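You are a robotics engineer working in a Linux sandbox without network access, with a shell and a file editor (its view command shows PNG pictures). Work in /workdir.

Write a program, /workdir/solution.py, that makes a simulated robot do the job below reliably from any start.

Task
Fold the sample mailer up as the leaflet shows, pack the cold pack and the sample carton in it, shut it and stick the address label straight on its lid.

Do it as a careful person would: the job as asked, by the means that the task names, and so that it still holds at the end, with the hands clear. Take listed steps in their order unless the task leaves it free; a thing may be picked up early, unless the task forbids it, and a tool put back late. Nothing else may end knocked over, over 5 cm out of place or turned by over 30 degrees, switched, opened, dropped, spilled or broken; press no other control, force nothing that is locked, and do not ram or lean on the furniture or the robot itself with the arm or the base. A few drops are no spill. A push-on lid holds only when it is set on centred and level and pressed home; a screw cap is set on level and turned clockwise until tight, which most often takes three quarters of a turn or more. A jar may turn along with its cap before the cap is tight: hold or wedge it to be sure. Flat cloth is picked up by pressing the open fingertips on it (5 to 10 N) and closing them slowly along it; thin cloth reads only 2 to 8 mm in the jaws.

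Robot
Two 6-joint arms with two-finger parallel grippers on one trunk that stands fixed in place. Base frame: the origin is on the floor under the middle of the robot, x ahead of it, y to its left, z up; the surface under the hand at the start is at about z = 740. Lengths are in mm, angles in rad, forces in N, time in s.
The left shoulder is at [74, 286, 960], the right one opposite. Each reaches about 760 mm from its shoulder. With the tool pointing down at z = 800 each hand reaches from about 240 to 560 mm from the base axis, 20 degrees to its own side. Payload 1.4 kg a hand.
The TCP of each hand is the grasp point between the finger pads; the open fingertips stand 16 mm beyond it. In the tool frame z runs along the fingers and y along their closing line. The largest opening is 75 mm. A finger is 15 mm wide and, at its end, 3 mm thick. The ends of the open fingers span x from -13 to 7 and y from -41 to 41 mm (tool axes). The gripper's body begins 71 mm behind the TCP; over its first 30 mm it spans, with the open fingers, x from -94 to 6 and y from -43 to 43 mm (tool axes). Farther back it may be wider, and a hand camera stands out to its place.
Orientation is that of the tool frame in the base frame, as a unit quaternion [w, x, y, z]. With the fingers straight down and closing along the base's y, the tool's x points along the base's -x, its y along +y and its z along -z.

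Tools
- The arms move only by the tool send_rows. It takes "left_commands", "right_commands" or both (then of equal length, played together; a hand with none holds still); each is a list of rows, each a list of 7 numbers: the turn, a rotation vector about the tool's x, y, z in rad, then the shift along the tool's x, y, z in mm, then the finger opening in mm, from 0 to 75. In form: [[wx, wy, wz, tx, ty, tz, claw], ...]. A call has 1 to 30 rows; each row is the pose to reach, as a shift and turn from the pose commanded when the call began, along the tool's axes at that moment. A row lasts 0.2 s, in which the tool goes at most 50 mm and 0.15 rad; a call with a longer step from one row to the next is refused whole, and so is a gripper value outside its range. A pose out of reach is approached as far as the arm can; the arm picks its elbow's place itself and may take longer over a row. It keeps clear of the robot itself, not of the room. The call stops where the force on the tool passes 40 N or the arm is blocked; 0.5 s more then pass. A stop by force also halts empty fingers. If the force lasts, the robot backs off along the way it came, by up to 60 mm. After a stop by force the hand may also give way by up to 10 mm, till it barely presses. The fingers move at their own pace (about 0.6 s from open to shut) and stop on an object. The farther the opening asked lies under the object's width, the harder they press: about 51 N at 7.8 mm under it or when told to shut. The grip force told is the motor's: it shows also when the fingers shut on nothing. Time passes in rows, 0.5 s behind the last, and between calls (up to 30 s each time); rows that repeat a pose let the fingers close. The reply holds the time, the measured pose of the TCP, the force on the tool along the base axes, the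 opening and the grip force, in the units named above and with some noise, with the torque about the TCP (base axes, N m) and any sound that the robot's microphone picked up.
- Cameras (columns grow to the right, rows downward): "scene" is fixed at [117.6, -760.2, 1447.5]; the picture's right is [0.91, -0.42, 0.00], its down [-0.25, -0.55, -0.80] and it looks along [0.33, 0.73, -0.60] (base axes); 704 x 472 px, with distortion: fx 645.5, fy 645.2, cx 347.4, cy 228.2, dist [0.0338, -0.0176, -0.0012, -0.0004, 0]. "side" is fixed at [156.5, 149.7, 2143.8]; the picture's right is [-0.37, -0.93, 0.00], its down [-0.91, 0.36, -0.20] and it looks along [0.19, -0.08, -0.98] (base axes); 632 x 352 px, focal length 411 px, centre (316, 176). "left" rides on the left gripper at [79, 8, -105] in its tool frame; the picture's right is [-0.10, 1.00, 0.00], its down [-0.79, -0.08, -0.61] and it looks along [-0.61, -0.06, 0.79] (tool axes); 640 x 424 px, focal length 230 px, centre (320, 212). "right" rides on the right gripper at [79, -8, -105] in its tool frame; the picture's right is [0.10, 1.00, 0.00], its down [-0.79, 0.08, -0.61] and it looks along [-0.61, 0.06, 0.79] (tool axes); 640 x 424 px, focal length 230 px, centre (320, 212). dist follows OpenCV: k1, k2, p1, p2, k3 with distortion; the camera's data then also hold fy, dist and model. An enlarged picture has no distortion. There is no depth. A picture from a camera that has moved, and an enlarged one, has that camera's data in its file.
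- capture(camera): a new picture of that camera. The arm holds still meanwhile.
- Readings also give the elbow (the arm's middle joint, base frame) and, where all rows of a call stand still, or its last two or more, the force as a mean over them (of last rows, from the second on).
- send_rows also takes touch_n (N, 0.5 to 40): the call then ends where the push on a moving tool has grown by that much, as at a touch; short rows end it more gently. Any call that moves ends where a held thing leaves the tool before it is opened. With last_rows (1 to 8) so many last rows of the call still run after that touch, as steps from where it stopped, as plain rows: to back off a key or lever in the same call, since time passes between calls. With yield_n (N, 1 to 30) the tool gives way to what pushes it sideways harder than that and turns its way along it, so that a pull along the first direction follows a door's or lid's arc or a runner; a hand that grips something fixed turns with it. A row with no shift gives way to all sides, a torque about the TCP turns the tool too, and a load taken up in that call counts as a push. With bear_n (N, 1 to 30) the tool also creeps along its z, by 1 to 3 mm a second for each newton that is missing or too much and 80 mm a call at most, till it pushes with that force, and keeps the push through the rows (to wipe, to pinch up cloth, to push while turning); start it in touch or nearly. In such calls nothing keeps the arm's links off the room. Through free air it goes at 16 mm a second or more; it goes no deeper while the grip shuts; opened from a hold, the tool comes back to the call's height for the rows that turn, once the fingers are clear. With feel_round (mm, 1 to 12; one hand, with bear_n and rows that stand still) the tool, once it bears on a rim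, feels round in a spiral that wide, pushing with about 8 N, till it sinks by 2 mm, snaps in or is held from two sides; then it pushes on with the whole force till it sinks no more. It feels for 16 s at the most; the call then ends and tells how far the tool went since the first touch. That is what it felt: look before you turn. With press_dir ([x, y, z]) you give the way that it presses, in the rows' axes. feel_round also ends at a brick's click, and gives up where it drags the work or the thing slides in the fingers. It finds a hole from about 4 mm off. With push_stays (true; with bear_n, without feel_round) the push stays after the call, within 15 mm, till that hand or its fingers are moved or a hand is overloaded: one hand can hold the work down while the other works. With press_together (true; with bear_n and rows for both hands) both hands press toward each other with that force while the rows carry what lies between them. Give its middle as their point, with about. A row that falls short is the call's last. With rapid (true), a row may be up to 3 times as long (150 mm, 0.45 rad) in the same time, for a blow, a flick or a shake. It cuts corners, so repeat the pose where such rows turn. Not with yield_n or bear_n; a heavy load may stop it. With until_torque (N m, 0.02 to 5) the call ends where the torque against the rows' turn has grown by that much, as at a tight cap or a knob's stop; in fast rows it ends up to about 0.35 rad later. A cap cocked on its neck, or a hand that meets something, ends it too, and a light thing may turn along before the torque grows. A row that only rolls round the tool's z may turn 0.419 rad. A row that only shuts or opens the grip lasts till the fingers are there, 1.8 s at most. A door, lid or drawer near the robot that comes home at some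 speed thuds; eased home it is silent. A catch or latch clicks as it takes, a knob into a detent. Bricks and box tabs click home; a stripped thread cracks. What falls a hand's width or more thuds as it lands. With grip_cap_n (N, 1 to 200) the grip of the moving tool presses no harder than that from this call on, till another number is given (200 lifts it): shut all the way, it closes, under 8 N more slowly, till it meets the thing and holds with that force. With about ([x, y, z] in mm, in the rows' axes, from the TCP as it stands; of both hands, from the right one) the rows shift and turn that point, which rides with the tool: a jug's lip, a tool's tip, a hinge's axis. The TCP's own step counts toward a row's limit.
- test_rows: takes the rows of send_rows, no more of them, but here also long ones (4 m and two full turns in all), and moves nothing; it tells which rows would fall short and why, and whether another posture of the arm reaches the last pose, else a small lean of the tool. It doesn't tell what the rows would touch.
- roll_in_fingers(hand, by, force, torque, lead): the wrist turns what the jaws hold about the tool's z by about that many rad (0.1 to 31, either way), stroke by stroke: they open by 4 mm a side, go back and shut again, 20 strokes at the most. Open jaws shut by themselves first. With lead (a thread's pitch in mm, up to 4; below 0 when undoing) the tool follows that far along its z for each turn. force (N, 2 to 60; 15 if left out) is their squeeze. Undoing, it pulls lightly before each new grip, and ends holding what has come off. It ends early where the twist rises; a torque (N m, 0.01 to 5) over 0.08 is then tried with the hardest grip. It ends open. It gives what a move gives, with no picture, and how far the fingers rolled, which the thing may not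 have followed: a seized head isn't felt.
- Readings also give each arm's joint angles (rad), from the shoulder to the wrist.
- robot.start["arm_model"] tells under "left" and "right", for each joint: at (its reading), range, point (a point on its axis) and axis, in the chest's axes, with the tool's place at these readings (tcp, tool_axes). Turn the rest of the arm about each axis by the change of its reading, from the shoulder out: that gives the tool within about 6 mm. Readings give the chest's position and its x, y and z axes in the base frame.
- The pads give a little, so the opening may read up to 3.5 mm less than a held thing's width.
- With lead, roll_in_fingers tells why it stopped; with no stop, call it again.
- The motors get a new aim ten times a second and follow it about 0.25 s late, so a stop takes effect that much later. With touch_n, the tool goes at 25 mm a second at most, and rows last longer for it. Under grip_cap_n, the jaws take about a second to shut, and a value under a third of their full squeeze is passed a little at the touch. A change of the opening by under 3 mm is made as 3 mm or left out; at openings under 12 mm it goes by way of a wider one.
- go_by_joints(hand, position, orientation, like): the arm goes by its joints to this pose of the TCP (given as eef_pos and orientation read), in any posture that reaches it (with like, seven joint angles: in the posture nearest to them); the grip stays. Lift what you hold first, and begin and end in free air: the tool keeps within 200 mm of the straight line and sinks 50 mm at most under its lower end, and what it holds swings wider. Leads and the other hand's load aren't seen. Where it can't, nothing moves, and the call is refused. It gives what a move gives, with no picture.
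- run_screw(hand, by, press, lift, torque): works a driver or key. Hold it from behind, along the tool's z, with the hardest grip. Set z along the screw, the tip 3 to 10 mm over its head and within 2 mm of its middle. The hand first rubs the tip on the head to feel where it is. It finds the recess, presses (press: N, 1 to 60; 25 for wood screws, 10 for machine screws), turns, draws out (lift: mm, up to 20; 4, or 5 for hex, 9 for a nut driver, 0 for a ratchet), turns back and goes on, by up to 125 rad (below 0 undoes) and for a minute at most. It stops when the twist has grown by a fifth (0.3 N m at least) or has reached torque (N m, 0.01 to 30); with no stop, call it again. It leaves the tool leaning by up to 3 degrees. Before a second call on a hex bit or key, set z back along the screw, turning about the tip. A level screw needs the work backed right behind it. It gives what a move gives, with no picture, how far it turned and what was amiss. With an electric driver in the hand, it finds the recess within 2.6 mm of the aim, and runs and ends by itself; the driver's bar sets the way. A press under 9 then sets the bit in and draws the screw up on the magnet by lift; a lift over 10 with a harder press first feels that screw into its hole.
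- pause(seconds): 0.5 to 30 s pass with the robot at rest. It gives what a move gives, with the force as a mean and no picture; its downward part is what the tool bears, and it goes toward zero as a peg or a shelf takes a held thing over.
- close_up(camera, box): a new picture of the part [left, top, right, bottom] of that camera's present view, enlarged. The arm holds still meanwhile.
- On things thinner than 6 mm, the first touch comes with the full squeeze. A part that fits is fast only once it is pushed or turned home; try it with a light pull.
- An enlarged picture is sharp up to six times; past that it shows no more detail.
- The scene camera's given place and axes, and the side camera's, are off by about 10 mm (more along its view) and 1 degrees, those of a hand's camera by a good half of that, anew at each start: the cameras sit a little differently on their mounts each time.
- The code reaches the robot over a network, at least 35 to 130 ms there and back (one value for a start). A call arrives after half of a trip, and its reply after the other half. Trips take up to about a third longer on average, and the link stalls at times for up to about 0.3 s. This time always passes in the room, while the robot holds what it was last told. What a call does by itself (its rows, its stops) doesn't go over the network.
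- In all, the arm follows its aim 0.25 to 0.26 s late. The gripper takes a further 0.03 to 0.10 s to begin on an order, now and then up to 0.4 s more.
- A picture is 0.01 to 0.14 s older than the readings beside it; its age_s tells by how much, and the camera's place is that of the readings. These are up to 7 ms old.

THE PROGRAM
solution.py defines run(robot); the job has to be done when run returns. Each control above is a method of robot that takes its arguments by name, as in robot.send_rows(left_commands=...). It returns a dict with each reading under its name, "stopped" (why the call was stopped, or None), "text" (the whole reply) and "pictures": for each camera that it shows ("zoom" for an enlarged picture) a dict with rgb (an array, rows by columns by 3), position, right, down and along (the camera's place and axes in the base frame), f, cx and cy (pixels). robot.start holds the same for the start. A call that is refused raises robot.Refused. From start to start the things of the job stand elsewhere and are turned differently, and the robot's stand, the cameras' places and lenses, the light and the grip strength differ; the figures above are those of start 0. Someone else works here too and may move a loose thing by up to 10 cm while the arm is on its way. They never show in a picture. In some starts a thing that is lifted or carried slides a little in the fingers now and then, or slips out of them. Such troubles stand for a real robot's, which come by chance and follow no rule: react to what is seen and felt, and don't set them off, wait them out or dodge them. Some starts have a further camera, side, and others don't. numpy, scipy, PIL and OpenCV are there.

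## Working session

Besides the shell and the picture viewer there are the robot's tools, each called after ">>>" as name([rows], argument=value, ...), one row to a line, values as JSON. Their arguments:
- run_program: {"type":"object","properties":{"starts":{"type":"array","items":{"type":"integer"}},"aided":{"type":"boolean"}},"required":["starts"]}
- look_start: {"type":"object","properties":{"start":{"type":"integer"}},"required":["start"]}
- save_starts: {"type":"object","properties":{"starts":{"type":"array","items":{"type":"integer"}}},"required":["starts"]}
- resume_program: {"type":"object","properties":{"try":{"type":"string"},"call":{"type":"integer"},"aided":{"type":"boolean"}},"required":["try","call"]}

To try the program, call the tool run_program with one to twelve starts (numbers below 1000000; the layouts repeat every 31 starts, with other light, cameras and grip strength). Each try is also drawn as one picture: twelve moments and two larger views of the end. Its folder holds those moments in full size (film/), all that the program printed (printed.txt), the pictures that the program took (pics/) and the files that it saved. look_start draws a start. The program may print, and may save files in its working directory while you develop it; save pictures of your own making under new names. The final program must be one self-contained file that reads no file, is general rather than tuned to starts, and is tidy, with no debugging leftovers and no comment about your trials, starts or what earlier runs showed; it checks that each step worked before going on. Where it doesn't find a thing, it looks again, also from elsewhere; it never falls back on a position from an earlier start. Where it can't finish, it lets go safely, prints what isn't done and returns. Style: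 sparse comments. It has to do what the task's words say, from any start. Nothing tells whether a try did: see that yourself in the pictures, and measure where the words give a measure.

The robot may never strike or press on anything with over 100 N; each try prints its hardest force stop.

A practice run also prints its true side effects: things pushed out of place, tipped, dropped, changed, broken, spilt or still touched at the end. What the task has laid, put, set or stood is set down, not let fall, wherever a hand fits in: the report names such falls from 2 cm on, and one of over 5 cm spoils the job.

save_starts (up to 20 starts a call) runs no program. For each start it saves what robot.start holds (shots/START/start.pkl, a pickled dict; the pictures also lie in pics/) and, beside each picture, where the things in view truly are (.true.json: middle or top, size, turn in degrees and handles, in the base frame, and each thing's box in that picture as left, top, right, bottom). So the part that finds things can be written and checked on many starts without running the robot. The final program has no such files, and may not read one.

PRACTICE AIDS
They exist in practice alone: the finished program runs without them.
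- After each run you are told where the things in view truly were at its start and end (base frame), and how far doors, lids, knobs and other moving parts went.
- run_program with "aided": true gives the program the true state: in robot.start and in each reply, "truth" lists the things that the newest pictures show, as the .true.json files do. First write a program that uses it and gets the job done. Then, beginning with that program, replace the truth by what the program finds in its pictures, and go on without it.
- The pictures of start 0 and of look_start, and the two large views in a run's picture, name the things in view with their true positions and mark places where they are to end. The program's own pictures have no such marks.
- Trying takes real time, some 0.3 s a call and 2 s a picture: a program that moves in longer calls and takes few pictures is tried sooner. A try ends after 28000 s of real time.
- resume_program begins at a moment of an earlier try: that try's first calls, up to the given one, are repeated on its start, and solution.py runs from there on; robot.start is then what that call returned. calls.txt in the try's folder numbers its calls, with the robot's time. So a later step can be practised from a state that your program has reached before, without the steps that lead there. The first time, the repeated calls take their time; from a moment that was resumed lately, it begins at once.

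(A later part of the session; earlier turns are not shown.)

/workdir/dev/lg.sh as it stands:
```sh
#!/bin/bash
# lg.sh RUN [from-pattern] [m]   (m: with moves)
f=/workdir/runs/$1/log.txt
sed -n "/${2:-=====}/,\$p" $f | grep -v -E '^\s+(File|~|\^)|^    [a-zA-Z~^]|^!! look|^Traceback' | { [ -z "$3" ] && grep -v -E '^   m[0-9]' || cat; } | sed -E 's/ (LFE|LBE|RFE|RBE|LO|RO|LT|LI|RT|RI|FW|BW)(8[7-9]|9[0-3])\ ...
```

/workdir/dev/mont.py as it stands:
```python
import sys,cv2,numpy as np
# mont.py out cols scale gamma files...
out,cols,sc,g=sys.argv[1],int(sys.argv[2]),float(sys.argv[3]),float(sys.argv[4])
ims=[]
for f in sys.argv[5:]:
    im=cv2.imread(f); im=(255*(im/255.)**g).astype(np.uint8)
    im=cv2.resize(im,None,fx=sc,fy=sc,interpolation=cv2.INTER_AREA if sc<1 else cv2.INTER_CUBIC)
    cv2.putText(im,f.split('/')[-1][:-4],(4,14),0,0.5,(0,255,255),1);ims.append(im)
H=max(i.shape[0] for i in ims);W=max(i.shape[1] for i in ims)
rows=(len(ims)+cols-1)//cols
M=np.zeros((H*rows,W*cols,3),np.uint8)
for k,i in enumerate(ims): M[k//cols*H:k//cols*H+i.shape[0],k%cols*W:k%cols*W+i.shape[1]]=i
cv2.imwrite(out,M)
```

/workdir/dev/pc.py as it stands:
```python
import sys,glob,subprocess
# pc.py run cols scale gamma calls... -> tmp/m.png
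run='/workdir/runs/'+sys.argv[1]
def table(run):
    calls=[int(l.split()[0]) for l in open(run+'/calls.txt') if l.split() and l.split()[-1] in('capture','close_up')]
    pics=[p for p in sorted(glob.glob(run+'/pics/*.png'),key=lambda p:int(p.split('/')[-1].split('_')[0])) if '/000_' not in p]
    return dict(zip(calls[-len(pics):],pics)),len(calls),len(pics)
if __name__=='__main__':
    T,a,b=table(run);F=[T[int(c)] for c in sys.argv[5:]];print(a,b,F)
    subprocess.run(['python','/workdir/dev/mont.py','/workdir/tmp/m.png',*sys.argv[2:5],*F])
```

```bash
cd /workdir && cat src/c_vis.py
```

```text
# ---------------------------------------------------------------- pictures

def grey_gains(rgb):
    """Factors for a camera's colours that make the table and the robot look grey."""
    pixels = cv2.resize(rgb.astype(np.float32), (80, 50), interpolation=cv2.INTER_AREA).reshape(-1, 3) + 1
    warmth = np.log(pixels[:, 0] / pixels[:, 2])
    grey = np.percentile(warmth, 25)
    for _ in range(5):
        near = abs(warmth - grey) < 0.12
        grey = np.median(warmth[near])
    return np.median(pixels[near, 1:2] / pixels[near], 0)


class View:
    """A picture with its camera, which stands where the calibration puts it."""

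    def __init__(self, picture, name, rig):
        self.name, self.size = name, picture["rgb"].shape[1::-1]
        self.rgb = np.clip(picture["rgb"] * rig.gains[name] + 0.5, 0, 255).astype(np.uint8)
        self.focal = vec(picture["f"], picture.get("fy", picture["f"]))
        self.centre = vec(picture["cx"], picture["cy"]) - 0.5
        self.dist = picture.get("dist")
        U, _, V = np.linalg.svd(np.stack([picture[k] for k in ("right", "down", "along")], 1))
        self.told = pose(U @ V, picture["position"])
        self.robot = [BEAM] + rig.arms["left"].solids() + rig.arms["right"].solids()
        if name in HANDS:
            arm = rig.arms[name]
            self.q = inverse(name, self.told @ inv(camera_mount(name)))
            self.q = arm.q if self.q is None else self.q
            self.sense, self.gap = arm.sense.copy(), arm.gap
            self.pose = arm.true(self.q) @ arm.mount
        else:
            self.pose = rig.mounts[name] @ self.told

    def pixels(self, X):
        """Pixels of points given in the camera's frame."""
        p = X[..., :2] / np.maximum(X[..., 2:], 1e-3)
        if self.dist is not None:
            k1, k2, p1, p2, k3 = self.dist
            x, y = p[..., 0], p[..., 1]
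            r = np.minimum(x * x + y * y, 1.5)
            g = 1 + r * (k1 + r * (k2 + r * k3))
            p = np.stack([x * g + 2 * p1 * x * y + p2 * (r + 2 * x * x), y * g + p1 * (r + 2 * y * y) + 2 * p2 * x * y], -1)
        return p * self.focal + self.centre

    def project(self, X):
        return self.pixels(tf(inv(self.pose), X))

    def inside(self, uv, border=0):
        w, h = self.size
        return (uv[..., 0] > border) & (uv[..., 0] < w - 1 - border) & (uv[..., 1] > border) & (uv[..., 1] < h - 1 - border)

    def open(self):
        """1 where the robot does not stand in the picture."""
        mask = np.ones(self.rgb.shape[:2], np.float32)
        lattice = np.stack(np.meshgrid(*[np.linspace(-1, 1, 6)] * 3), -1).reshape(-1, 3)
        for F, half in self.robot:
            X = tf(inv(F @ self.pose), lattice * half)
            if (X[:, 2] > 8).any() and (abs(tf(F, self.pose[:3, 3])) > half + 8).any():
                corners = np.clip(self.pixels(X[X[:, 2] > 8]), -3e4, 3e4).astype(np.int32)
                cv2.fillConvexPoly(mask, cv2.convexHull(corners), 0)
        return mask

    def mask(self, colour, level=0.52):
        r, g, b = np.moveaxis(cv2.GaussianBlur(self.rgb.astype(np.float32), (0, 0), 0.8), -1, 0)
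        card = (r - b > 0.19 * r) & (r > 30) & (g > b) & (r > g)
        if colour == "white":
            least = np.minimum(r, b)
            return ((least > level * max(170, np.percentile(least, 99.7))) & ~card).astype(np.float32)
        return (card if colour == "card" else (b - r > 0.45 * b) & (b > 50)).astype(np.float32)


def sample(image, uv):
    points = np.clip(uv, -1e4, 1e4).reshape(-1, 2).astype(np.float32)
    grid = np.resize(points, (len(points) // 256 + 1, 256, 2))
    values = cv2.remap(image, grid, None, cv2.INTER_LINEAR)
    return values.reshape(-1, *image.shape[2:])[:len(points)].reshape(uv.shape[:-1] + image.shape[2:])


def rectangle(x0, x1, y0, y1):
    return np.array([(x0, y0), (x0, y1), (x1, y1), (x1, y0)], float)


# The mailer's frame: origin under the middle of its floor, x to the right, y toward the lid.
HALF = [(0, -110.4), (4.2, -111.2), (7.8, -113.5), (10.2, -117.1), (11, -121.3), (86.3, -121.3), (86.3, -119.4),
        (115.1, -117.4), (140.4, -103.5), (140.4, -65.8), (138, -62), (141, -60.3), (152.8, -60.3), (152.8, -56),
        (220.1, -52.8), (220.1, -43), (222, -41), (222, -20), (220.1, -18.5), (220.1, 18.5), (222, 20), (222, 41),
        (220.1, 43), (220.1, 52.8), (152.8, 56), (152.8, 60.3), (141, 60.3), (138, 62), (140.4, 65.8),
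        (140.4, 103.5), (115.1, 117.4), (86.3, 119.4), (86.3, 121.8), (82, 123.5), (86, 125.3), (94, 128.7),
        (104, 135.7), (114.2, 146.2), (123.8, 159.3), (131.8, 172.4), (131.8, 210.2), (78.4, 229.6), (78.3, 235.6),
        (73, 236.3), (73.1, 269), (71.5, 278.3), (66.8, 285.5), (59.3, 290.8), (51, 292.6)]
OUTLINE = np.array(HALF + [(-x, y) for x, y in HALF[:0:-1]])
SLOTS = [rectangle(x, x + 4.8, y, y + 24.7) for x in (79.7, -84.5) for y in (18.5, -43.2)]


def edge_points(polygons, step=4.0, shortest=6.0):
    """Points along the polygons' sides, each with its side's direction."""
    points, directions = [], []
    for polygon in polygons:
        for a, b in zip(polygon, np.roll(polygon, -1, 0)):
            length = np.linalg.norm(b - a)
            if length >= shortest:
                n = max(1, int((length - 3) / step))
                for s in (np.arange(n) + 0.5) / n:
                    points.append(a + (b - a) * (1.5 + s * (length - 3)) / length)
                    directions.append((b - a) / length)
    return np.array(points), np.array(directions)


def table_grid(x0, x1, y0, y1, cell, z):
    x, y = np.meshgrid(np.arange(x0, x1, cell), np.arange(y0, y1, cell))
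    return np.stack([x, y, np.full(x.shape, z)], -1)


def match(seen, grid, outline, yaws, near=None):
    """The score and the pose in which the outline covers most of what is seen on the grid, and its rim least."""
    cell = grid[0, 1, 0] - grid[0, 0, 0]
    half = int(np.linalg.norm(outline, axis=1).max() / cell) + 5
    seen = np.pad(seen.astype(np.float32), half)
    options = []
    for yaw in yaws:
        shape = np.zeros((2 * half + 1,) * 2, np.float32)
        cv2.fillPoly(shape, [np.round(outline @ rz(yaw)[:2, :2].T / cell + half).astype(np.int32)], 1)
        rim = cv2.dilate(shape, np.ones((9, 9), np.uint8)) - shape
        scores = cv2.matchTemplate(seen, shape / shape.sum() - rim / max(shape.sum(), rim.sum()), cv2.TM_CCORR)
        if near is not None:
            scores -= np.linalg.norm(grid[..., :2] - near[:2, 3], axis=-1) > 130
        _, score, _, (i, j) = cv2.minMaxLoc(scores)
        options.append((score, flat(*grid[j, i, :2], yaw)))
    return best(options)


def search_blank(views, near=None):
    """The share of the flat blank that shows by the card's colour, and its rough pose."""
    grid = table_grid(0, 900, -500, 600, 5, TABLE + CARD)
    seen = np.max([sample(v.mask("card"), v.project(grid)) for v in views], 0)
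    return match(seen, grid, OUTLINE, range(0, 360, 3) if near is None else yaw_of(near) + np.arange(-30, 31, 3), near)


def fit_blank(view, M, reaches=(30, 20, 12, 8, 5, 3, 3)):
    """Fits the flat blank's edges: its pose in the camera's frame, the fit's weight matrix, the edges matched."""
    P, D = edge_points([OUTLINE] + SLOTS)
    P, N, D = np.c_[P, np.full(len(P), CARD)], np.c_[D[:, 1], -D[:, 0], 0 * D[:, 0]], np.c_[D, 0 * D[:, 0]]
    rgb = view.rgb.astype(np.float32)
    red, tint = cv2.GaussianBlur(rgb[..., 0], (0, 0), 0.7), cv2.GaussianBlur(rgb[..., 0] - rgb[..., 2], (0, 0), 1)
    CM, rows = inv(view.pose) @ M, np.arange(len(P))
    for reach in reaches:
        u = view.pixels(tf(CM, P))
        n = (view.pixels(tf(CM, P + D)) - u) @ [[0, -1], [1, 0]]
        n *= (np.sign(np.sum(n * (view.pixels(tf(CM, P + N)) - u), 1)) / (np.linalg.norm(n, axis=1) + 1e-9))[:, None]
        s = np.arange(-reach - 3, reach + 3.01, 0.5)
        a, c = (sample(image, u[:, None] + n[:, None] * s[:, None]) for image in (red, tint))
        drop = (a[:, 4:-8] - a[:, 8:-4]) * (c[:, :-12] > 0.15 * a[:, :-12])
        s = s[6:-6]
        k = np.argmax(drop * (1 - 0.3 * abs(s) / reach), 1)
        ok = view.inside(u, 4) & (drop[rows, k] > np.maximum(10, 0.2 * a[rows, k])) & (k > 0) & (k < len(s) - 1)
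        if ok.sum() < 30:
            return CM, None, 0
        k = np.clip(k, 1, len(s) - 2)
        before, peak, after = drop[rows, k - 1], drop[rows, k], drop[rows, k + 1]
        found = u + n * (s[k] + 0.25 * np.clip((before - after) / np.minimum(before - 2 * peak + after, -1e-3), -2, 2))[:, None]
        for _ in range(5):
            def misses(v):
                return np.sum((view.pixels(tf(CM @ twist(v), P[ok])) - found[ok]) * n[ok], 1)
            r = misses(np.zeros(6))
            J = np.stack([(misses(e * 1e-4) - r) / 1e-4 for e in np.eye(6)], 1)
            w = 1 / (1 + (6 * r / reach) ** 2) ** 2
            A = J.T @ (J * w[:, None])
            CM = CM @ twist(-np.linalg.solve(A + np.diag([100] * 3 + [1e-3] * 3) * reach, J.T @ (w * r)))
    return CM, A, int(np.sum(abs(r) < 0.8))


def find_blank(view, near):
    """The flat blank in a hand's picture: its pose in the camera's frame and that fit's weights, else None."""
    fits = [fit_blank(view, search_blank([view], near)[1]), fit_blank(view, near, (12, 8, 5, 3, 3))]
    CM, A, matched = max(fits, key=lambda fit: fit[2])
    return (CM, A) if matched >= 110 else None


def levelled(T):
    middle = tf(T, (0, 40, 0))
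    return flat(*middle[:2], yaw_of(T)) @ shift(0, -40, 0)


def finger_ends(gap):
    return np.array([(5.5, s * (gap / 2 + 1.6), -0.8) for s in (-1, 1)])


def find_finger_ends(view, mount):
    """The pixels of the two open fingers' ends where they stand out against card, else None."""
    found, card = [], view.mask("card")
    for u, v in np.round(view.pixels(tf(inv(mount), finger_ends(view.gap)))).astype(int):
        window = np.s_[v - 24:v + 24, u - 22:u + 22]
        red = cv2.resize(view.rgb[window][..., 0], None, fx=6, fy=6, interpolation=cv2.INTER_CUBIC)
        bright = np.median(red[np.kron(card[window], np.ones((6, 6))) > 0]) if card[window].mean() > 0.55 else 0
        _, labels, stats, _ = cv2.connectedComponentsWithStats((red < (bright + np.percentile(red, 3)) / 2).astype(np.uint8))
        reaching = [k for k in range(1, len(stats)) if stats[k, 1] + stats[k, 3] == len(red) and stats[k, 3] > 40]
        if len(reaching) != 1 or stats[reaching[0], 1] < 18:
            return None
        top = stats[reaching[0], 1]
        if not 6 < np.sum(labels[top + 9] == reaching[0]) < 32:
            return None
        column = np.nonzero(labels[top + 6] == reaching[0])[0].mean()
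        found.append(((column + 0.5) / 6 - 0.5 + u - 22, top / 6 - 0.5 + v - 24))
    return np.array(found)



# Each loose thing: its colour, its length and width, and the height of its middle over the table.
THINGS = {"cold pack": ("blue", 100, 54, 9), "sample carton": ("white", 96, 52, 9.5), "address label": ("white", 90, 44, 76)}


def corners_of(name):
    _, length, width, height = THINGS[name]
    return np.array([(*p, z) for p in rectangle(-length / 2, length / 2, -width / 2, width / 2) for z in (-1, 1)]) * (1, 1, height % 76)


def bounds(points):
    """The smallest rectangle round points: its pose, with x along it, and its sides."""
    middle, sides, angle = cv2.minAreaRect(np.float32(points))
    return flat(*middle, wrap(angle + 90 * (sides[1] > sides[0]), 180), 0), np.sort(sides)[::-1]


def sighting(view, name, near=None):
    """The pose of the patch with the thing's colour and size: in the plane of near, else on its side of the table."""
    colour, _, _, height = THINGS[name]
    plane = shift(0, 0, TABLE + height) if near is None else near
    region = (-90, 90, -70, 70) if near is not None else (150, 820, -620, -20) if height > 50 else (150, 820, -60, 760)
    grid, eye = table_grid(*region, 1, 0), tf(inv(plane), view.pose[:3, 3])
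    pixels, disc = view.project(tf(plane, grid)), cv2.getStructuringElement(cv2.MORPH_ELLIPSE, (13, 13))
    for level in (0.52, 0.7):
        mask = (sample(view.mask(colour, level), pixels) > 0.5).astype(np.uint8)
        mask = cv2.morphologyEx(cv2.morphologyEx(mask, cv2.MORPH_CLOSE, disc), cv2.MORPH_OPEN, disc)
        for contour in cv2.findContours(mask, cv2.RETR_EXTERNAL, cv2.CHAIN_APPROX_SIMPLE)[0]:
            seen, sides = bounds(contour[:, 0] + grid[0, 0, :2])
            T = seen
            for _ in range(3):
                X = tf(T, corners_of(name))
                drawn = tf(inv(seen), eye + (X - eye) * eye[2] / (eye[2] - X[:, 2:]))[:, :2]
                top, whole = [np.array([P.min(0), P.max(0)]) for P in (drawn[1::2], drawn)]
                least, most = np.ptp(top, axis=0), np.ptp(whole, axis=0)
                lit = np.clip((sides - least) / (most - least + 0.1), 0, 1)
                T = T @ shift(*-(top + lit * (whole - top)).mean(0), 0)
            slack = 4 + 1.5 * np.linalg.norm(T[:3, 3] - eye) / view.focal[0]
            if max(*(least * (0.95, 1) - sides), *(sides - most)) < slack and cv2.contourArea(cv2.convexHull(contour)) > 0.8 * sides.prod():
                return plane @ T
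    return None


def find_straight_edge(views, images, region, length, turn):
    """How clearly, and where, the images rise along the base's x over a straight stretch of the table's plane."""
    grid = table_grid(*region, 4, TABLE)
    total, count = 0, 0
    for view, image in zip(views, images):
        near, far = view.project(grid - (7, 0, 0)), view.project(grid + (7, 0, 0))
        shown = view.open() * (1 - cv2.dilate(view.mask("card"), np.ones((3, 3))))
        weight = (sample(shown, near) * sample(shown, far) > 0.99) * (tf(inv(view.pose), grid)[..., 2] > 50)
        total, count = total + weight * np.clip(sample(image, far) - sample(image, near), -1, 1), count + weight
    return match(total / (count + 0.5), grid, rectangle(-4, 4, -length / 2, length / 2), np.arange(-turn, turn + 1, 1.5))


def find_leaflet(views):
    return find_straight_edge(views, [v.mask("white") for v in views], (570, 900, -500, 600), 400, 21)


def find_table_edge(views):
    darkness = [-4 * np.log(cv2.GaussianBlur(v.rgb.mean(-1, dtype=np.float32), (0, 0), 1) + 5) for v in views]
    return find_straight_edge(views, darkness, (130, 350, -450, 550), 900, 6)
```

```bash
cd /workdir && cat src/i_fold.py
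```

```text
# ---------------------------------------------------------------- folding

LIFTED = "left back ear"
BLANK_HOLD = tool((-40, 80, CARD), 42, 31)
FLOOR_HOLD = tool((-58, -25, CARD), 20, 40, -30)


def ear_grip(front=0.0, back=0.0):
    """The left hand's grip on the back ear, with the creases before it at these angles."""
    angles = {LIFTED: np.interp(front, (20, 60), (32, 21)), "back": back}
    return hinged(-59, front) @ frame(LIFTED, angles) @ tool((-99, 92, CARD / 2), -5, 90, 90)


def lift_ear(b):
    """Walks the ear up by its edge, so that a finger fits under it."""
    def edge(angle, out, up=0):
        return raised(tool(spot(LIFTED, {LIFTED: angle}, -140.4 - out, 84, 0), 0, 8, 90), up)

    def inward(angle):
        return 6 * frame(LIFTED, {LIFTED: angle})[:3, 0]

    down = -2.5 * UP
    b.approach("left", 0, edge(0, 16, 50), to(edge(0, 16, 15), 20), to(edge(0, 16, -1), 5), to(force=down))
    b.do("left", [to(edge(0, 2, -1), 4, down + (2.5, 0, 0)), to(force=down + (4.5, 0, 0)), to(force=inward(0) + down / 2, hold=1),
                  to(force=inward(0)), *[to(edge(k, 2), 3, inward(k)) for k in (9, 18, 27, 36, 45)],
                  to(edge(45, 8), 8), to(edge(45, 22), 10), to(edge(22, 28, 20), 20)], braced=True)
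    b.bent(LIFTED, 24)


@insisting("the back ear could not be gripped", 4)
def take_ear(b, hand="left"):
    if b.angles[LIFTED] < 12:
        if not b.held():
            b.hold("right", BLANK_HOLD, 18)
        lift_ear(b)
        b.look([hand], LIFTED)
    grip = ear_grip()
    wide = shift(*12 * grip[:3, 1] * np.sign(grip[2, 1])) @ grip
    b.approach("left", 34, shift(-62, 0, 25) @ wide, to(shift(-58, 0, 0) @ wide, 10), to(wide, 8))
    b.do("left", [to(grip, 4, claw=0, hold=3)])
    if b.pinches("left"):
        b.angles[LIFTED] = 32
        b.lift_off("right")
        return True
    b.let_go("left", 34, 60)
    b.look(["left"], LIFTED)
    return False


@insisting("the front wall does not stay up")
def crease_front(b):
    """Holds the front wall down and swings the rest of the blank up about its crease."""
    def lifted(k):
        return ear_grip(front=k), rx(k), (b.moment("front", k) + 40 * np.cos(np.radians(k))) / 151 * UP

    if not b.pinches("left"):
        b.let_go("left", 34, 60)
        take_ear(b)
    b.hold("right", tool((-20, -88, CARD), 30, 32, -30), 12)
    b.sweep("left", [[lifted(k) for k in ks] for ks in ((10, 20, 30), (40, 50, 60), (70, 78))], 12)
    b.bent("front", 78)
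    b.do("left", [to(ear_grip(front=k), 15) for k in (68, 58, 48, 38)])
    held = b.goal("right")
    b.do("right", b.eased("right") + [to(hinged(-59, -15) @ backed(held, 20), 8), to(raised(backed(held, 60), 30), 20)])
    b.do("left", [to(ear_grip(front=k), 12) for k in (28, 18, 8, 0)])
    b.look(["right"], "front")
    return b.angles["front"] > 22


@insisting("the back wall does not lift")
def lever_back(b):
    """Levers the back wall up by its ear, so that a finger fits under it."""
    def levered(k):
        return ear_grip(back=k), rx(k), 0.8 * b.moment("back", k) / 34 * UP

    if not b.pinches("left"):
        take_ear(b)
    b.hold("right", FLOOR_HOLD, 18)
    b.sweep("left", [[levered(15), levered(30)], [levered(44)]], 3)
    b.bent("back", 44)
    rest = ear_grip(back=b.angles["back"])
    b.do("left", [to(rest, 4), to(claw=24, hold=2), to(backed(rest, 50), 10)], braced=True)
    b.angles[LIFTED] = 17
    b.look(["left"], "back", LIFTED)
    return b.angles["back"] > 10


def back_push(b, angle, drag=None):
    """The stage of a sweep that has the back wall at this angle."""
    y, slope = np.interp(angle, (55, 114), (122, 118)), np.interp(angle, (35, 48, 90, 114, 158), (24, 19, 19, 25, 37))
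    drag = np.interp(angle, (45, 80, 124, 140, 158), (0, 0.3, 0.35, 0.3, 0.15)) if drag is None else drag
    force = (b.moment("back", angle) + 35 * np.cos(np.radians(angle)) + 56 * max(0, angle - 135)) / (y - 59)
    return against("back" if y < 122 else "lid", {"back": angle}, -66, y, 5, 90 - slope, 90), rx(angle), force * vec(0, -drag, 1)


def behind_back(b, angle):
    return shift(0, 15, 0) @ back_push(b, angle - 4)[0]


def aside(T, distance, height=0):
    """The pushing finger drawn out to the side, with the hand swung round toward the front."""
    return shift(-distance, 0, height) @ about(T[:3, 3], rz(distance / 5)) @ T


def release_back(b, angle):
    """Lets the back wall spring back from this angle."""
    b.bent("back", angle + 2)
    clear = behind_back(b, b.angles["back"] - 6)
    easing = [back_push(b, k, 0.2) for k in np.arange(angle - 13, b.angles["back"], -14)]
    b.do("left", [to(T, 10, R @ push) for T, R, push in easing]
         + [to(clear, 8), to(aside(clear, 110), 20), to(aside(clear, 130, 60), 30)], braced=True)
    b.lift_off("right", 70)
    b.look(HANDS, "back", "lid", "left back ear", "right back ear")


@insisting("the back wall does not come up")
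def raise_back(b):
    """Slips a finger under the back wall and bends that over until the lid nears the holding hand."""
    def under(x, z):
        return tool((x, 122, z), 5, 63, 90)

    if not b.rig.arms["right"].force.any():
        b.hold("right", FLOOR_HOLD, 18)
    mouth = under(-115, 4)
    b.approach("left", 0, aside(mouth, 60, 26), to(aside(mouth, 35), 10), to(mouth, 8))
    b.do("left", [to(under(-85, 4), 6, (1, 0, 0.3)), to(under(-64, 7), 5, (1.5, 0, 1))])
    b.sweep("left", [[back_push(b, k) for k in ks] for ks in ((35,), (45, 55), (68, 80), (92, 104), (114,), (114,))])
    release_back(b, 114)
    return b.angles["back"] > 42


@insisting("the back wall does not stay up")
def crease_back(b):
    """Bends the back wall on and keeps it there until it takes a set, with the mailer held beside the lid's way."""
    fetch(b, 18)
    rest = min(75, b.angles["back"])
    start = behind_back(b, rest)
    b.hold("right", tool((-184, 0, CARD), 45, 18, 45), 25)
    b.approach("left", 0, aside(start, 110), to(start, 12))
    b.sweep("left", [[back_push(b, k) for k in ks] for ks in ((rest + 5, (rest + 90) / 2, 85), (100, 112), (124, 134), (142, 147), (151,), (151,))])
    b.rig.wait(30)
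    b.bent("back", 168)
    release_back(b, 151)
    return b.angles["back"] > 78


def front_grip(angle, slant=0.0):
    """The grip on the front wall at this angle, or the hand astride it while it leans out farther by the slant."""
    height = min(33, 62 * np.cos(np.radians(slant)) - 20)
    out = 62 * np.sin(np.radians(slant)) + height * np.tan(np.radians(slant))
    return hinged(-59, 90 - angle) @ tool((-42, -59 - out / 2, height), 0, 36)


@insisting("the front wall could not be gripped")
def take_front(b, hand):
    """Grips the front wall, stands it upright and holds the mailer down by it."""
    angle = max(84, b.angles["front"])
    slant = min(60, angle - b.angles["front"])
    around = front_grip(angle, slant)
    b.approach(hand, 38 + slant / 4, backed(around, 70), to(backed(around, 35), 15), to(around, 8))
    righting = [to(front_grip(angle, k), 4, claw=5 + k / 2, hold=1) for k in np.arange(slant, 15, -11)]
    if b.do(hand, righting + [to(front_grip(angle), 4, -4 * UP, claw=0, hold=4)]) and b.pinches(hand):
        b.do(hand, [to(front_grip(90.5), 4, -6 * UP, hold=2)])
        b.angles["front"] = 90
        return True
    b.let_go(hand, 38)
    b.look([hand], "front")
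    return False


def pull_to_site(b):
    def room_for(hand):
        return min(ease(hand, [M @ for_hand(hand, front_grip(86))], b.room.solids() + mailer_solids(M, b.angles), hull(38, 72))
                   for M in (b.M, b.sites[b.stage]))

    front, hand = b.angles["front"], best((room_for(hand) + 0.1 * SIDE[hand], hand) for hand in HANDS)[1]
    take_front(b, hand)
    b.shove(hand, 6)
    b.do(hand, [to(front_grip(max(80, front)), 4, -3 * UP)])
    b.let_go(hand, 38)
    b.angles["front"] = front
    b.look(HANDS, "front")


def fetch(b, within):
    """Brings an open mailer that no hand holds to its site, if it lies farther off than this."""
    if not b.fetching and b.angles["lid"] < 45 and b.off_site(within):
        b.fetching = True
        try:
            push_to_site(b) if b.angles["front"] < 15 else pull_to_site(b)
        finally:
            b.fetching = False


def raise_walls(b):
    b.hold("right", BLANK_HOLD, 18)
    b.look(["left"])
    lift_ear(b)
    take_ear(b)
    b.move_on("left", take_ear, 0)
    crease_front(b)
    lever_back(b)
    raise_back(b)
    b.next_stage()
    crease_back(b)
    take_front(b, "left")
    b.look(["right"], "front")


@insisting("an ear does not stay in")
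def fold_ear(b, hand, wall):
    """Presses an ear flat against its wall, twice, so that it springs back to a right angle."""
    ear, model = f"{hand} {wall} ear", f"left {wall} ear"
    end = 172 if wall == "back" else 166

    def pushed(k, share=1.0):
        angles = {**b.angles, model: k}
        if wall == "back":
            y, attitude = np.interp(k, (90, 140), (72, 66)), (np.interp(k, (0, 90, 165), (0, 30, 45)), 55, 75)
        else:
            y, attitude = -76, (np.interp(k, (0, 90, 165), (-10, 15, 6)), 45, 85)
        return against(model, angles, -127, y, *attitude), frame(model, angles)[:3, :3], share * b.moment(ear, k) / 42 * vec(0.2, 0, 1)

    start = pushed(min(0, b.angles[ear]) - 22)[0]
    b.approach(hand, 0, raised(backed(start, 60), 30), to(backed(start, 40), 20), to(start, 10))
    strokes = (0, 20, 40), (60, 80, 100), (120, 140), (155, end), (end, 145, 130, 145, 160, end), (end,)
    b.sweep(hand, [[pushed(k) for k in ks] for ks in strokes], 8)
    back = [pushed(*stage) for stage in ((145, 0.4), (120, 0.2), (95, 0), (70, 0))]
    b.do(hand, [to(T, 12, R @ push) for T, R, push in back] + [to(raised(backed(back[-1][0], 50), 30), 20)], braced=True)
    b.bent(ear, end - 4)
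    if wall == "back":
        b.angles["back"] = min(b.angles["back"], 70)
    b.look([hand], ear)
    return b.angles[ear] > 78


@insisting("the back wall leans out too far")
def stand_back(b, hand):
    """Draws the back wall upright again by its ear, which turns in a light grip."""
    def grip(angle):
        return tool(spot(LIFTED, {"back": angle, LIFTED: 90}, -122, 76), 0, 0, 90, 40)

    start = grip(b.angles["back"])
    b.approach(hand, 32, backed(start, 95), to(backed(start, 45), 15), to(start, 7, hold=1))
    b.do(hand, [to(claw=0, hold=8)], grip_cap_n=8)
    if b.pinches(hand):
        b.do(hand, [to(grip(k), 3, rx(k) @ vec(0, -0.9, 0.4) * (k - 55) / 6, hold=2 * (k == 91)) for k in (77, 84, 91) if k > b.angles["back"]], braced=True)
        b.angles["back"] = 86
    b.let_go(hand, 32, 95)
    b.look([hand], f"{hand} back ear")
    return b.angles["back"] > 79


def fold_ears(b):
    """Each hand folds the ears on its side while the other one holds the front wall."""
    for hand in ("right", "left"):
        b.move_on(other(hand), take_front)
        for wall in ("back", "front"):
            fold_ear(b, hand, wall)
        if hand == "right":
            take_front(b, "right")
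            b.let_go("left", 38)
            b.look(["left"])


def wall_grip(z, gap=9.4, tilt=0):
    """The hand astride a side wall, its outer finger on the outer face."""
    return tool((gap / 2 - 89.8, -12, z), 0, tilt, 90, 19)


@insisting("a side wall could not be gripped")
def take_wall(b, hand):
    b.approach(hand, 30, backed(wall_grip(18), 80), to(wall_grip(18), 8))
    if b.do(hand, [to(claw=0, hold=4), to(force=-10 * UP, hold=1)]) and b.pinches(hand):
        return True
    b.let_go(hand)
    b.look([hand])
    return False


def seat_tabs(b, hand):
    """Draws the inner wall down in a light grip until its tabs click into the floor."""
    for grip, push in ((7, 14), (7, 14), (10, 19), (12, 22)):
        b.do(hand, [to(claw=0, hold=7)], grip_cap_n=grip)
        b.do(hand, [to(wall_grip(12), 2, -0.85 * push * UP, hold=1), to(wall_grip(6), 2, -push * UP, hold=2)])
        if "click" in b.rig.heard:
            break
        b.do(hand, [to(force=-3 * UP), to(claw=17, hold=3), to(wall_grip(22), 4, hold=1)], grip_cap_n=200)
        b.do(hand, [to(claw=0, hold=5)])
    b.do(hand, [to(force=-10 * UP, claw=0, hold=4)], grip_cap_n=200)
    return "click" in b.rig.heard


def press_top(b, hand):
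    b.hold(hand, tool((-82.5, -2, 67), 0, 0, 0, 12), 25)
    b.lift_off(hand)


@insisting("a side wall does not lock")
def roll_side(b, hand):
    """Raises the outer wall, rolls the inner one in over the ears and keeps hold of both."""
    outer, top, inner = (f"{hand} {part}" for part in ("outer", "top", "inner"))

    def pushed(up, over, tilt, gap=0, s=25, pull=0.0):
        angles = {"left outer": up, "left top": over / 2, "left inner": over / 2}
        place = ("left inner", angles, -158.1 - s, -12)
        T = against(*place, 0, tilt, 90, 19) if up + over < 190 else tool(spot(*place, 0), 0, tilt, 90, 19)
        force = max(b.moment(top, over / 2) / (s + 3), b.moment(outer, up) / (s + 3 + 63 * np.cos(np.radians(over))) if over < 30 else 0)
        return shift(*-gap / 2 * T[:3, 1] * np.sign(T[0, 1])) @ T, frame("left inner", angles)[:3, :3], force * vec(-pull, 0, 1)

    if b.angles["back"] < (84 if hand == "left" else 76):
        stand_back(b, hand)
    holder, under = other(hand), tool((-195, -12, 6), 0, 46, 90, 19)
    held = b.goal(holder)
    b.travel(hand, b.place(hand, shift(-40, 0, 45) @ under), 0)
    b.do(holder, [to(force=-4 * UP), to(about((-88, 0, 0), ry(-8)) @ held, 5, hold=1)])
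    b.do(hand, [to(shift(-38, 0, 0) @ under, 12), to(under, 8)], free=True)
    b.do(holder, [to(held, 5), to(force=-12 * UP, hold=1)])
    b.angles[outer] = 6
    b.look([], outer)
    b.sweep(hand, [[pushed(20, 3, 46, s=40), pushed(35, 6, 45, s=40), pushed(50, 14, 45, s=30)], [pushed(65, 24, 44), pushed(80, 40, 40)]], 8)
    T, R, push = pushed(80, 40, 40, 44)
    b.do(hand, [to(between(b.goal(hand), T, i / 4), 8, R @ push, claw=11 * i) for i in (1, 2, 3, 4)])
    b.sweep(hand, [[pushed(88, 62, 34, 44, pull=0.2), pushed(90, 90, 26, 44, pull=0.3)], [pushed(90, 110, 20, 44, 28, 0.2), pushed(90, 128, 14, 44, 32)]], 7)
    b.do(hand, [to(wall_grip(28, 44, 6), 4, -3 * UP), to(wall_grip(18, 44), 4, -2 * UP, hold=1)])
    b.rig.heard = ""
    for _ in range(3):
        if b.do(hand, [to(wall_grip(18, gap), 3, claw=gap) for gap in (36, 28, 20) if gap < b.gap(hand)] + [to(wall_grip(18), 3, claw=0, hold=4)]):
            break
    b.angles.update(dict.fromkeys((outer, top, inner, f"{hand} front ear", f"{hand} back ear"), 90))
    if not seat_tabs(b, hand):
        b.let_go(hand, 44, 100)
        b.look([hand], outer, inner, "back")
        if b.angles[outer] < 80:
            b.angles.update({top: 30, inner: 30})
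            b.look([hand], outer, top, inner)
            return False
        press_top(b, hand)
        take_wall(b, hand)
    b.angles.update(dict.fromkeys((outer, inner, "front", "back"), 90))
    return True


def roll_sides(b):
    roll_side(b, "left")
    b.let_go("right", 38)
    b.look(["right"], "right front ear", "right back ear")
    b.move_on("left", take_wall)
    roll_side(b, "right")
    b.let_go("right")
    b.move_on("left", take_wall)
    b.let_go("left")
    b.look(HANDS, "lid")
    for hand in HANDS:
        press_top(b, hand)
        b.lookout(hand)
    walls = "front", "back", "left outer", "right outer"
    b.look(HANDS, "lid", *walls)
    if min(b.angles[wall] for wall in walls) < 80:
        raise Trouble("the walls have sprung open")
    b.angles.update(dict.fromkeys(walls, 90))
    b.look([], "lid")
```

```bash
cd /workdir && dev/lg.sh 097_start1 "===== 4" m | sed -E 's/ dq.*//' | sed -n '/fold_ear_left\|===== 5/,$p' | tail -95 | cut -c1-160
```

```text
 m351 fold_ear l [-55 35 20] lag [-1 -1 -1] F [0 2 0] g0
 m352 fold_ear l [-44 51 12] lag [2 -7 -3] F [-1 2 -1] g0
 m353 fold_ear l [-44 51 12] lag [0 -4 -2] F [0 2 -1] g0
 m354 fold_ear l [-44 51 12] lag [0 -5 -2] F [0 1 -1] g0
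 m355 fold_ear l [-143 14 87] lag [1 -3 1] F [0 0 0] g0
 m356 lookout l [-101 -7 215] lag [-1 3 0] F [0 0 0] g60
 look 360 fold_ear share 0.82 moved (-0.1 -0.2 0.1) err (-0.5 0.8 -0.0) | BW66 LBE95 RFE96
> fold_ear_left_front 360
 m361 fold_ear l [-156 -90 92] lag [1 1 2] F [0 0 0] g0
 m362 fold_ear l [-114 -98 19] lag [1 2 -1] F [0 0 0] g0
 m363 fold_ear l [-123 -38 18] lag [-2 3 -1] F [1 1 0] g0
 m364 fold_ear l [-83 -16 18] lag [-3 3 0] F [2 0 0] g0
 m365 fold_ear l [-58 -25 18] lag [-5 5 -3] F [1 -2 0] g0
 m366 fold_ear l [-46 -40 18] lag [-1 3 -1] F [0 -2 0] g0
 m367 fold_ear l [-46 -40 18] lag [1 3 3] F [0 -1 0] g0
 m368 fold_ear l [-46 -40 18] lag [1 3 2] F [0 -1 0] g0
 m369 fold_ear l [-139 -27 83] lag [-1 -5 -2] F [0 0 0] g0
 m370 lookout l [-101 -7 215] lag [-1 2 -1] F [0 0 0] g60
 look 374 fold_ear share 0.83 moved (0.0 -0.2 0.2) err (-0.3 0.6 0.0) | BW66 LFE97 LBE95 RFE96
CK 5 call 374 pics 109
===== 5 rolling the side walls in
> roll_side_left 374
> stand_back_left 374
 m375 stand_back l [-85 -29 105] lag [-3 0 1] F [0 0 0] g32
 m376 stand_back l [-85 32 32] lag [-4 0 -1] F [0 0 0] g32
 m377 stand_back l [-85 32 32] lag [-3 -3 -3] F [0 0 0] g3
 m378 stand_back l [-85 22 18] lag [-2 -2 -6] F [0 -2 -5] g3
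 m379 stand_back l [-85 -39 90] lag [-5 -2 -2] F [0 0 0] g32
 m380 lookout l [-101 -7 215] lag [-2 1 -2] F [0 0 0] g60
 look 384 stand_back share 0.79 moved (0.8 0.7 -0.4) err (-0.2 0.3 0.1) | BW80 LFE97 RFE96
 m385 roll_side l [-235 -12 51] lag [-1 0 0] F [0 0 0] g0
 m386 roll_side r [-46 -60 39] lag [0 -1 0] F [0 0 0] g3
 m387 roll_side l [-195 -12 6] lag [6 -2 3] F [0 0 0] g0
 m388 roll_side r [-41 -60 33] lag [4 -3 1] F [0 0 -12] g3
 look 392 roll_side share 0.78 moved (2.3 3.9 -0.1) err (-1.1 1.1 0.2) | BW80 LFE97 LO11 LT7 LI6 RFE95
 m393 roll_side l [-150 -12 80] lag [-2 1 0] F [1 0 0] g0
 m394 roll_side l [-89 -12 94] lag [-3 1 1] F [1 0 0] g0
 m395 roll_side l [-106 -12 80] lag [-1 0 0] F [2 0 -1] g44
 m396 roll_side l [-78 -12 64] lag [2 1 2] F [1 0 -3] g44
 m397 roll_side l [-77 -12 44] lag [-4 -1 -3] F [-2 0 -3] g44
 m398 roll_side l [-68 -12 18] lag [0 0 -1] F [0 0 -2] g44
 m399 roll_side l [-85 -12 18] lag [-1 0 0] F [0 0 0] g9
> seat_tabs 399 left
 m400 seat_tabs l [-85 -12 18] lag [0 0 0] F [0 0 0] g9
 m401 seat_tabs l [-85 -12 6] lag [1 0 -11] F [0 0 -14] g9
 m402 seat_tabs l [-85 -12 22] lag [-4 0 1] F [0 0 0] g18
 m403 seat_tabs l [-85 -12 22] lag [0 0 1] F [0 0 0] g8
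 m404 seat_tabs l [-85 -12 22] lag [-1 0 0] F [0 0 0] g9
 m405 seat_tabs l [-85 -12 6] lag [0 2 3] F [0 0 -14] g9
 m406 seat_tabs l [-85 -12 22] lag [-4 -4 0] F [0 0 0] g17
 m407 seat_tabs l [-85 -12 22] lag [-1 -3 0] F [0 0 0] g8
 m408 seat_tabs l [-85 -12 22] lag [-2 -2 0] F [0 0 0] g9
 m409 seat_tabs l [-85 -12 6] lag [2 -1 3] F [0 0 -19] g9
 m410 seat_tabs l [-85 -12 22] lag [-3 -2 1] F [0 0 0] g18
 m411 seat_tabs l [-85 -12 22] lag [-1 -2 1] F [0 0 0] g9
 m412 seat_tabs l [-85 -12 22] lag [-1 -2 1] F [0 0 0] g9
 m413 seat_tabs l [-85 -12 6] lag [2 1 4] F [0 0 -22] g9
 m414 seat_tabs l [-85 -12 22] lag [-1 -3 1] F [0 0 0] g17
 m415 seat_tabs l [-85 -12 22] lag [-1 -3 1] F [0 0 0] g9
 m416 seat_tabs l [-85 -12 22] lag [0 -2 2] F [0 0 -10] g9
 gaps 8.6 2.6
 m417 roll_side l [-85 -45 117] lag [-3 0 0] F [0 0 0] g44
 m418 lookout l [-101 -7 215] lag [-1 0 0] F [0 0 0] g60
 look 422 roll_side share 0.77 moved (-0.2 -1.0 0.0) err (-0.6 0.2 -0.0) | BW83 RFE95
 look 426 roll_side share 0.81 moved (0.0 0.1 -0.1) err (-0.6 0.4 -0.1) | BW83 RFE95
!! failed roll_side_left gaps 60.5 2.6 BW83 LO51 LT42 LI68 RFE94
> roll_side_left 426
> stand_back_left 426
 m427 stand_back l [-85 -37 96] lag [-4 2 1] F [0 0 0] g33
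 m428 stand_back l [-85 24 23] lag [0 -35 -38] F [0 0 0] g33
 m429 stand_back l [-85 -37 96] lag [-4 -2 -1] F [0 0 0] g33
 m430 lookout l [-101 -7 215] lag [-2 -1 -2] F [0 0 0] g60
 look 434 stand_back share 0.76 moved (4.1 16.4 -3.5) err (-0.2 -0.0 0.1) | BW85 RFE95
!! miss stand_back_left something is in the left hand's way
> stand_back_left 434
 m435 stand_back l [-85 -37 96] lag [-1 2 1] F [0 0 0] g33
 m436 stand_back l [-85 24 23] lag [14 -21 -30] F [0 0 0] g33
 m437 stand_back l [-85 -37 96] lag [0 -3 -2] F [0 0 0] g33
 m438 lookout l [-101 -7 215] lag [1 0 0] F [0 0 0] g60
 look 442 stand_back share 0.58 moved (-0.3 0.1 0.0) err (-1.0 -0.0 -0.2) | RFE95
!! miss stand_back_left something is in the left hand's way
> stand_back_left 442
 m443 stand_back l [-85 -37 96] lag [0 2 2] F [0 0 0] g33
 m444 stand_back l [-85 24 23] lag [15 -13 -26] F [0 0 0] g34
 m445 stand_back l [-85 -37 96] lag [-2 -6 -5] F [0 0 0] g33
 m446 lookout l [-101 -7 215] lag [-1 1 0] F [0 0 0] g60
 look 450 stand_back share 0.60 moved (0.5 0.0 0.1) err (-0.5 -0.0 -0.1) | RFE95 | off BW-7
!! miss stand_back_left something is in the left hand's way
<run_path>.Trouble: the back wall leans out too far

 snap end 451 (0.5 0.0 0.1) RFE95
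 m452 withdraw r [-74 -75 82] lag [-2 -5 -1] F [0 0 0] g40
 m453 withdraw l [-441 -223 200] lag [1 0 -1] F [0 0 0] g75
 m454 withdraw r [-498 -189 200] lag [-2 1 0] F [0 0 0] g75
ENDED in 5 rolling the side walls in: Trouble('the back wall leans out too far')
```

```bash
cd /workdir; for r in runs/09[0-7]_start*; do f=$r/log.txt; [ -f $f ] && grep -q "roll_side_left" $f && { echo "## $r"; sed -n '/> roll_side_left/,/> roll_side_right/p' $f | grep -E "look .* (stand_back|roll_side) |seat_tabs|gaps|heard|failed" | sed -E 's/ dq.*//; s/  +/ /g; s/share.*\) \|//; s/\| off.*//' | awk '/m[0-9]+ seat_tabs/{n++;next}{if(n)printf("  [%d moves]\n",n);n=0;print}' | cut -c1-140 | head -12; }; done
```

```text
## runs/092_start0
 look 355 stand_back le ri sc si  FW90 BW79 LFE96 LBE90 RFE96 RBE91 
!! failed stand_back_left gaps 60.2 2.2 FW91 BW78 TK-2 LFE97 LBE90 LW2 RFE96 RBE90 RO2
 look 365 stand_back le ri sc si  FW91 BW84 LFE96 RFE96 RBE91 
 look 373 roll_side le ri sc si  FW89 BW84 LFE96 LBE90 LO10 LT6 LI6 RFE96 RBE91 
> seat_tabs 380 left
  [1 moves]
 [382] seat_tabs ['heard: click, click'] click, click
  [2 moves]
 gaps 8.5 2.2
## runs/092_start5
 look 364 stand_back le ri sc si  FW90 BW82 LFE96 RFE96 RBE96 
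 look 372 roll_side le ri sc si  FW89 BW82 LFE96 LBE91 LO11 LT6 LI6 RFE96 RBE96 
> seat_tabs 379 left
  [1 moves]
 [381] seat_tabs ['heard: click, click'] click, click
  [2 moves]
 gaps 8.4 2.2
## runs/093_start21
 look 471 stand_back le ri sc si  FW90 BW83 LFE97 RFE96 RBE90 
 look 479 roll_side le ri sc si  FW90 BW84 LFE97 LBE91 LO11 LT6 LI5 RFE96 RBE90 
> seat_tabs 486 left
  [1 moves]
 [488] seat_tabs ['heard: click, click'] click, click
  [2 moves]
 gaps 8.6 2.2
## runs/093_start3
 look 470 stand_back le ri sc si  FW89 BW79 LFE96 LBE91 RFE96 RBE96 
!! failed stand_back_left gaps 60.1 2.3 FW89 BW79 LFE95 LBE90 LO-3 LT5 LI5 RFE96 RBE97 RO3 RT-2 RI-3
 look 480 stand_back le ri sc si  FW89 BW82 LFE96 RFE96 RBE96 
 look 488 roll_side le ri sc si  FW89 BW82 LFE96 LBE91 LO10 LT6 LI6 RFE96 RBE96 
> seat_tabs 495 left
  [5 moves]
 [501] seat_tabs ['heard: click, click'] click, click
  [2 moves]
 gaps 8.5 2.3
## runs/094_start1
 look 365 stand_back le ri sc si  FW91 BW78 LFE96 RFE96 RBE95 
!! failed stand_back_left gaps 60.2 2.2 FW91 BW78 LFE95 LBE91 LO4 LT-2 LI-2 RFE97 RBE95 RO6 RT-4 RI-5
 look 375 stand_back le ri sc si  FW91 BW82 LFE96 RFE96 RBE95 
 look 383 roll_side le ri sc si  FW90 BW82 LFE96 LBE91 LO11 LT6 LI6 RFE96 RBE95 
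> seat_tabs 390 left
  [1 moves]
 [392] seat_tabs ['heard: click, click'] click, click
  [2 moves]
 gaps 8.6 2.2
## runs/094_start20
 look 346 stand_back le ri sc si  FW91 BW82 LFE96 RFE94 RBE92 
 look 354 roll_side le ri sc si  FW90 BW82 LFE96 LBE92 LO10 LT7 LI6 RFE94 RBE92 
> seat_tabs 361 left
  [1 moves]
 [363] seat_tabs ['heard: click, click'] click, click
  [2 moves]
 gaps 8.5 2.1
## runs/094_start9
 look 412 stand_back le ri sc si  FW90 BW80 LFE94 RFE96 RBE94 
 look 420 roll_side le ri sc si  FW89 BW80 LFE94 LBE92 LO11 LT6 LI6 RFE96 RBE94 
> seat_tabs 427 left
  [17 moves]
 gaps 8.7 2.3
 look 450 roll_side le ri sc si  FW90 BW84 LFE90 LT76 LI103 RFE96 RBE94 
 [453] press_top ['heard: click, click'] click, click
## runs/097_start1
 look 384 stand_back le ri sc si  FW91 BW80 LFE97 RFE96 RBE90 
 look 392 roll_side le ri sc si  FW90 BW80 LFE97 LBE92 LO11 LT7 LI6 RFE95 RBE90 
> seat_tabs 399 left
  [17 moves]
 gaps 8.6 2.6
 look 422 roll_side le ri sc si  FW90 BW83 LFE90 RFE95 RBE90 
 look 426 roll_side le ri sc si  FW90 BW83 LFE90 RFE95 RBE90 
!! failed roll_side_left gaps 60.5 2.6 FW91 BW83 LFE90 LBE90 LO51 LT42 LI68 RFE94 RBE88
 look 434 stand_back le ri sc si  FW87 BW85 LFE90 RFE95 RBE90 
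 look 442 stand_back le ri sc si  FW87 BW87 LFE90 RFE95 RBE90 
 look 450 stand_back le ri sc si  FW87 BW89 LFE92 RFE95 RBE90 
## runs/097_start13
 look 394 stand_back le ri sc si  FW90 BW80 LFE97 RFE96 RBE90 
 look 402 roll_side le ri sc si  FW90 BW80 LFE97 LBE91 LO11 LT7 LI6 RFE95 RBE90 
> seat_tabs 409 left
  [13 moves]
 [423] seat_tabs ['heard: click, click'] click, click
  [2 moves]
 gaps 8.6 2.3
## runs/097_start20
 look 371 stand_back le ri sc si  FW90 BW82 LFE95 RFE94 RBE91 
 look 379 roll_side le ri sc si  FW90 BW82 LFE95 LBE92 LO10 LT6 LI6 RFE94 RBE91 
> seat_tabs 388 left
  [1 moves]
 [390] seat_tabs ['heard: click, click'] click, click
  [2 moves]
 gaps 8.5 2.2
## runs/097_start9
 look 369 stand_back le ri sc si  FW90 BW82 LFE94 RFE96 RBE95 
 look 377 roll_side le ri sc si  FW90 BW82 LFE94 LBE91 LO11 LT7 LI6 RFE96 RBE94 
> seat_tabs 384 left
  [5 moves]
 [390] seat_tabs ['heard: click, click'] click, click
  [2 moves]
 gaps 8.4 2.3
```

```bash
cd /workdir && python dev/pc.py 097_start1 3 0.8 0.8 381 382 383 419 420 421
```

```text
138 138 ['/workdir/runs/097_start1/pics/428_zoom.png', '/workdir/runs/097_start1/pics/429_zoom.png', '/workdir/runs/097_start1/pics/430_zoom.png', '/workdir/runs/097_start1/pics/468_zoom.png', '/workdir/runs/097_start1/pics/469_zoom.png', '/workdir/runs/097_start1/pics/470_zoom.png']
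```

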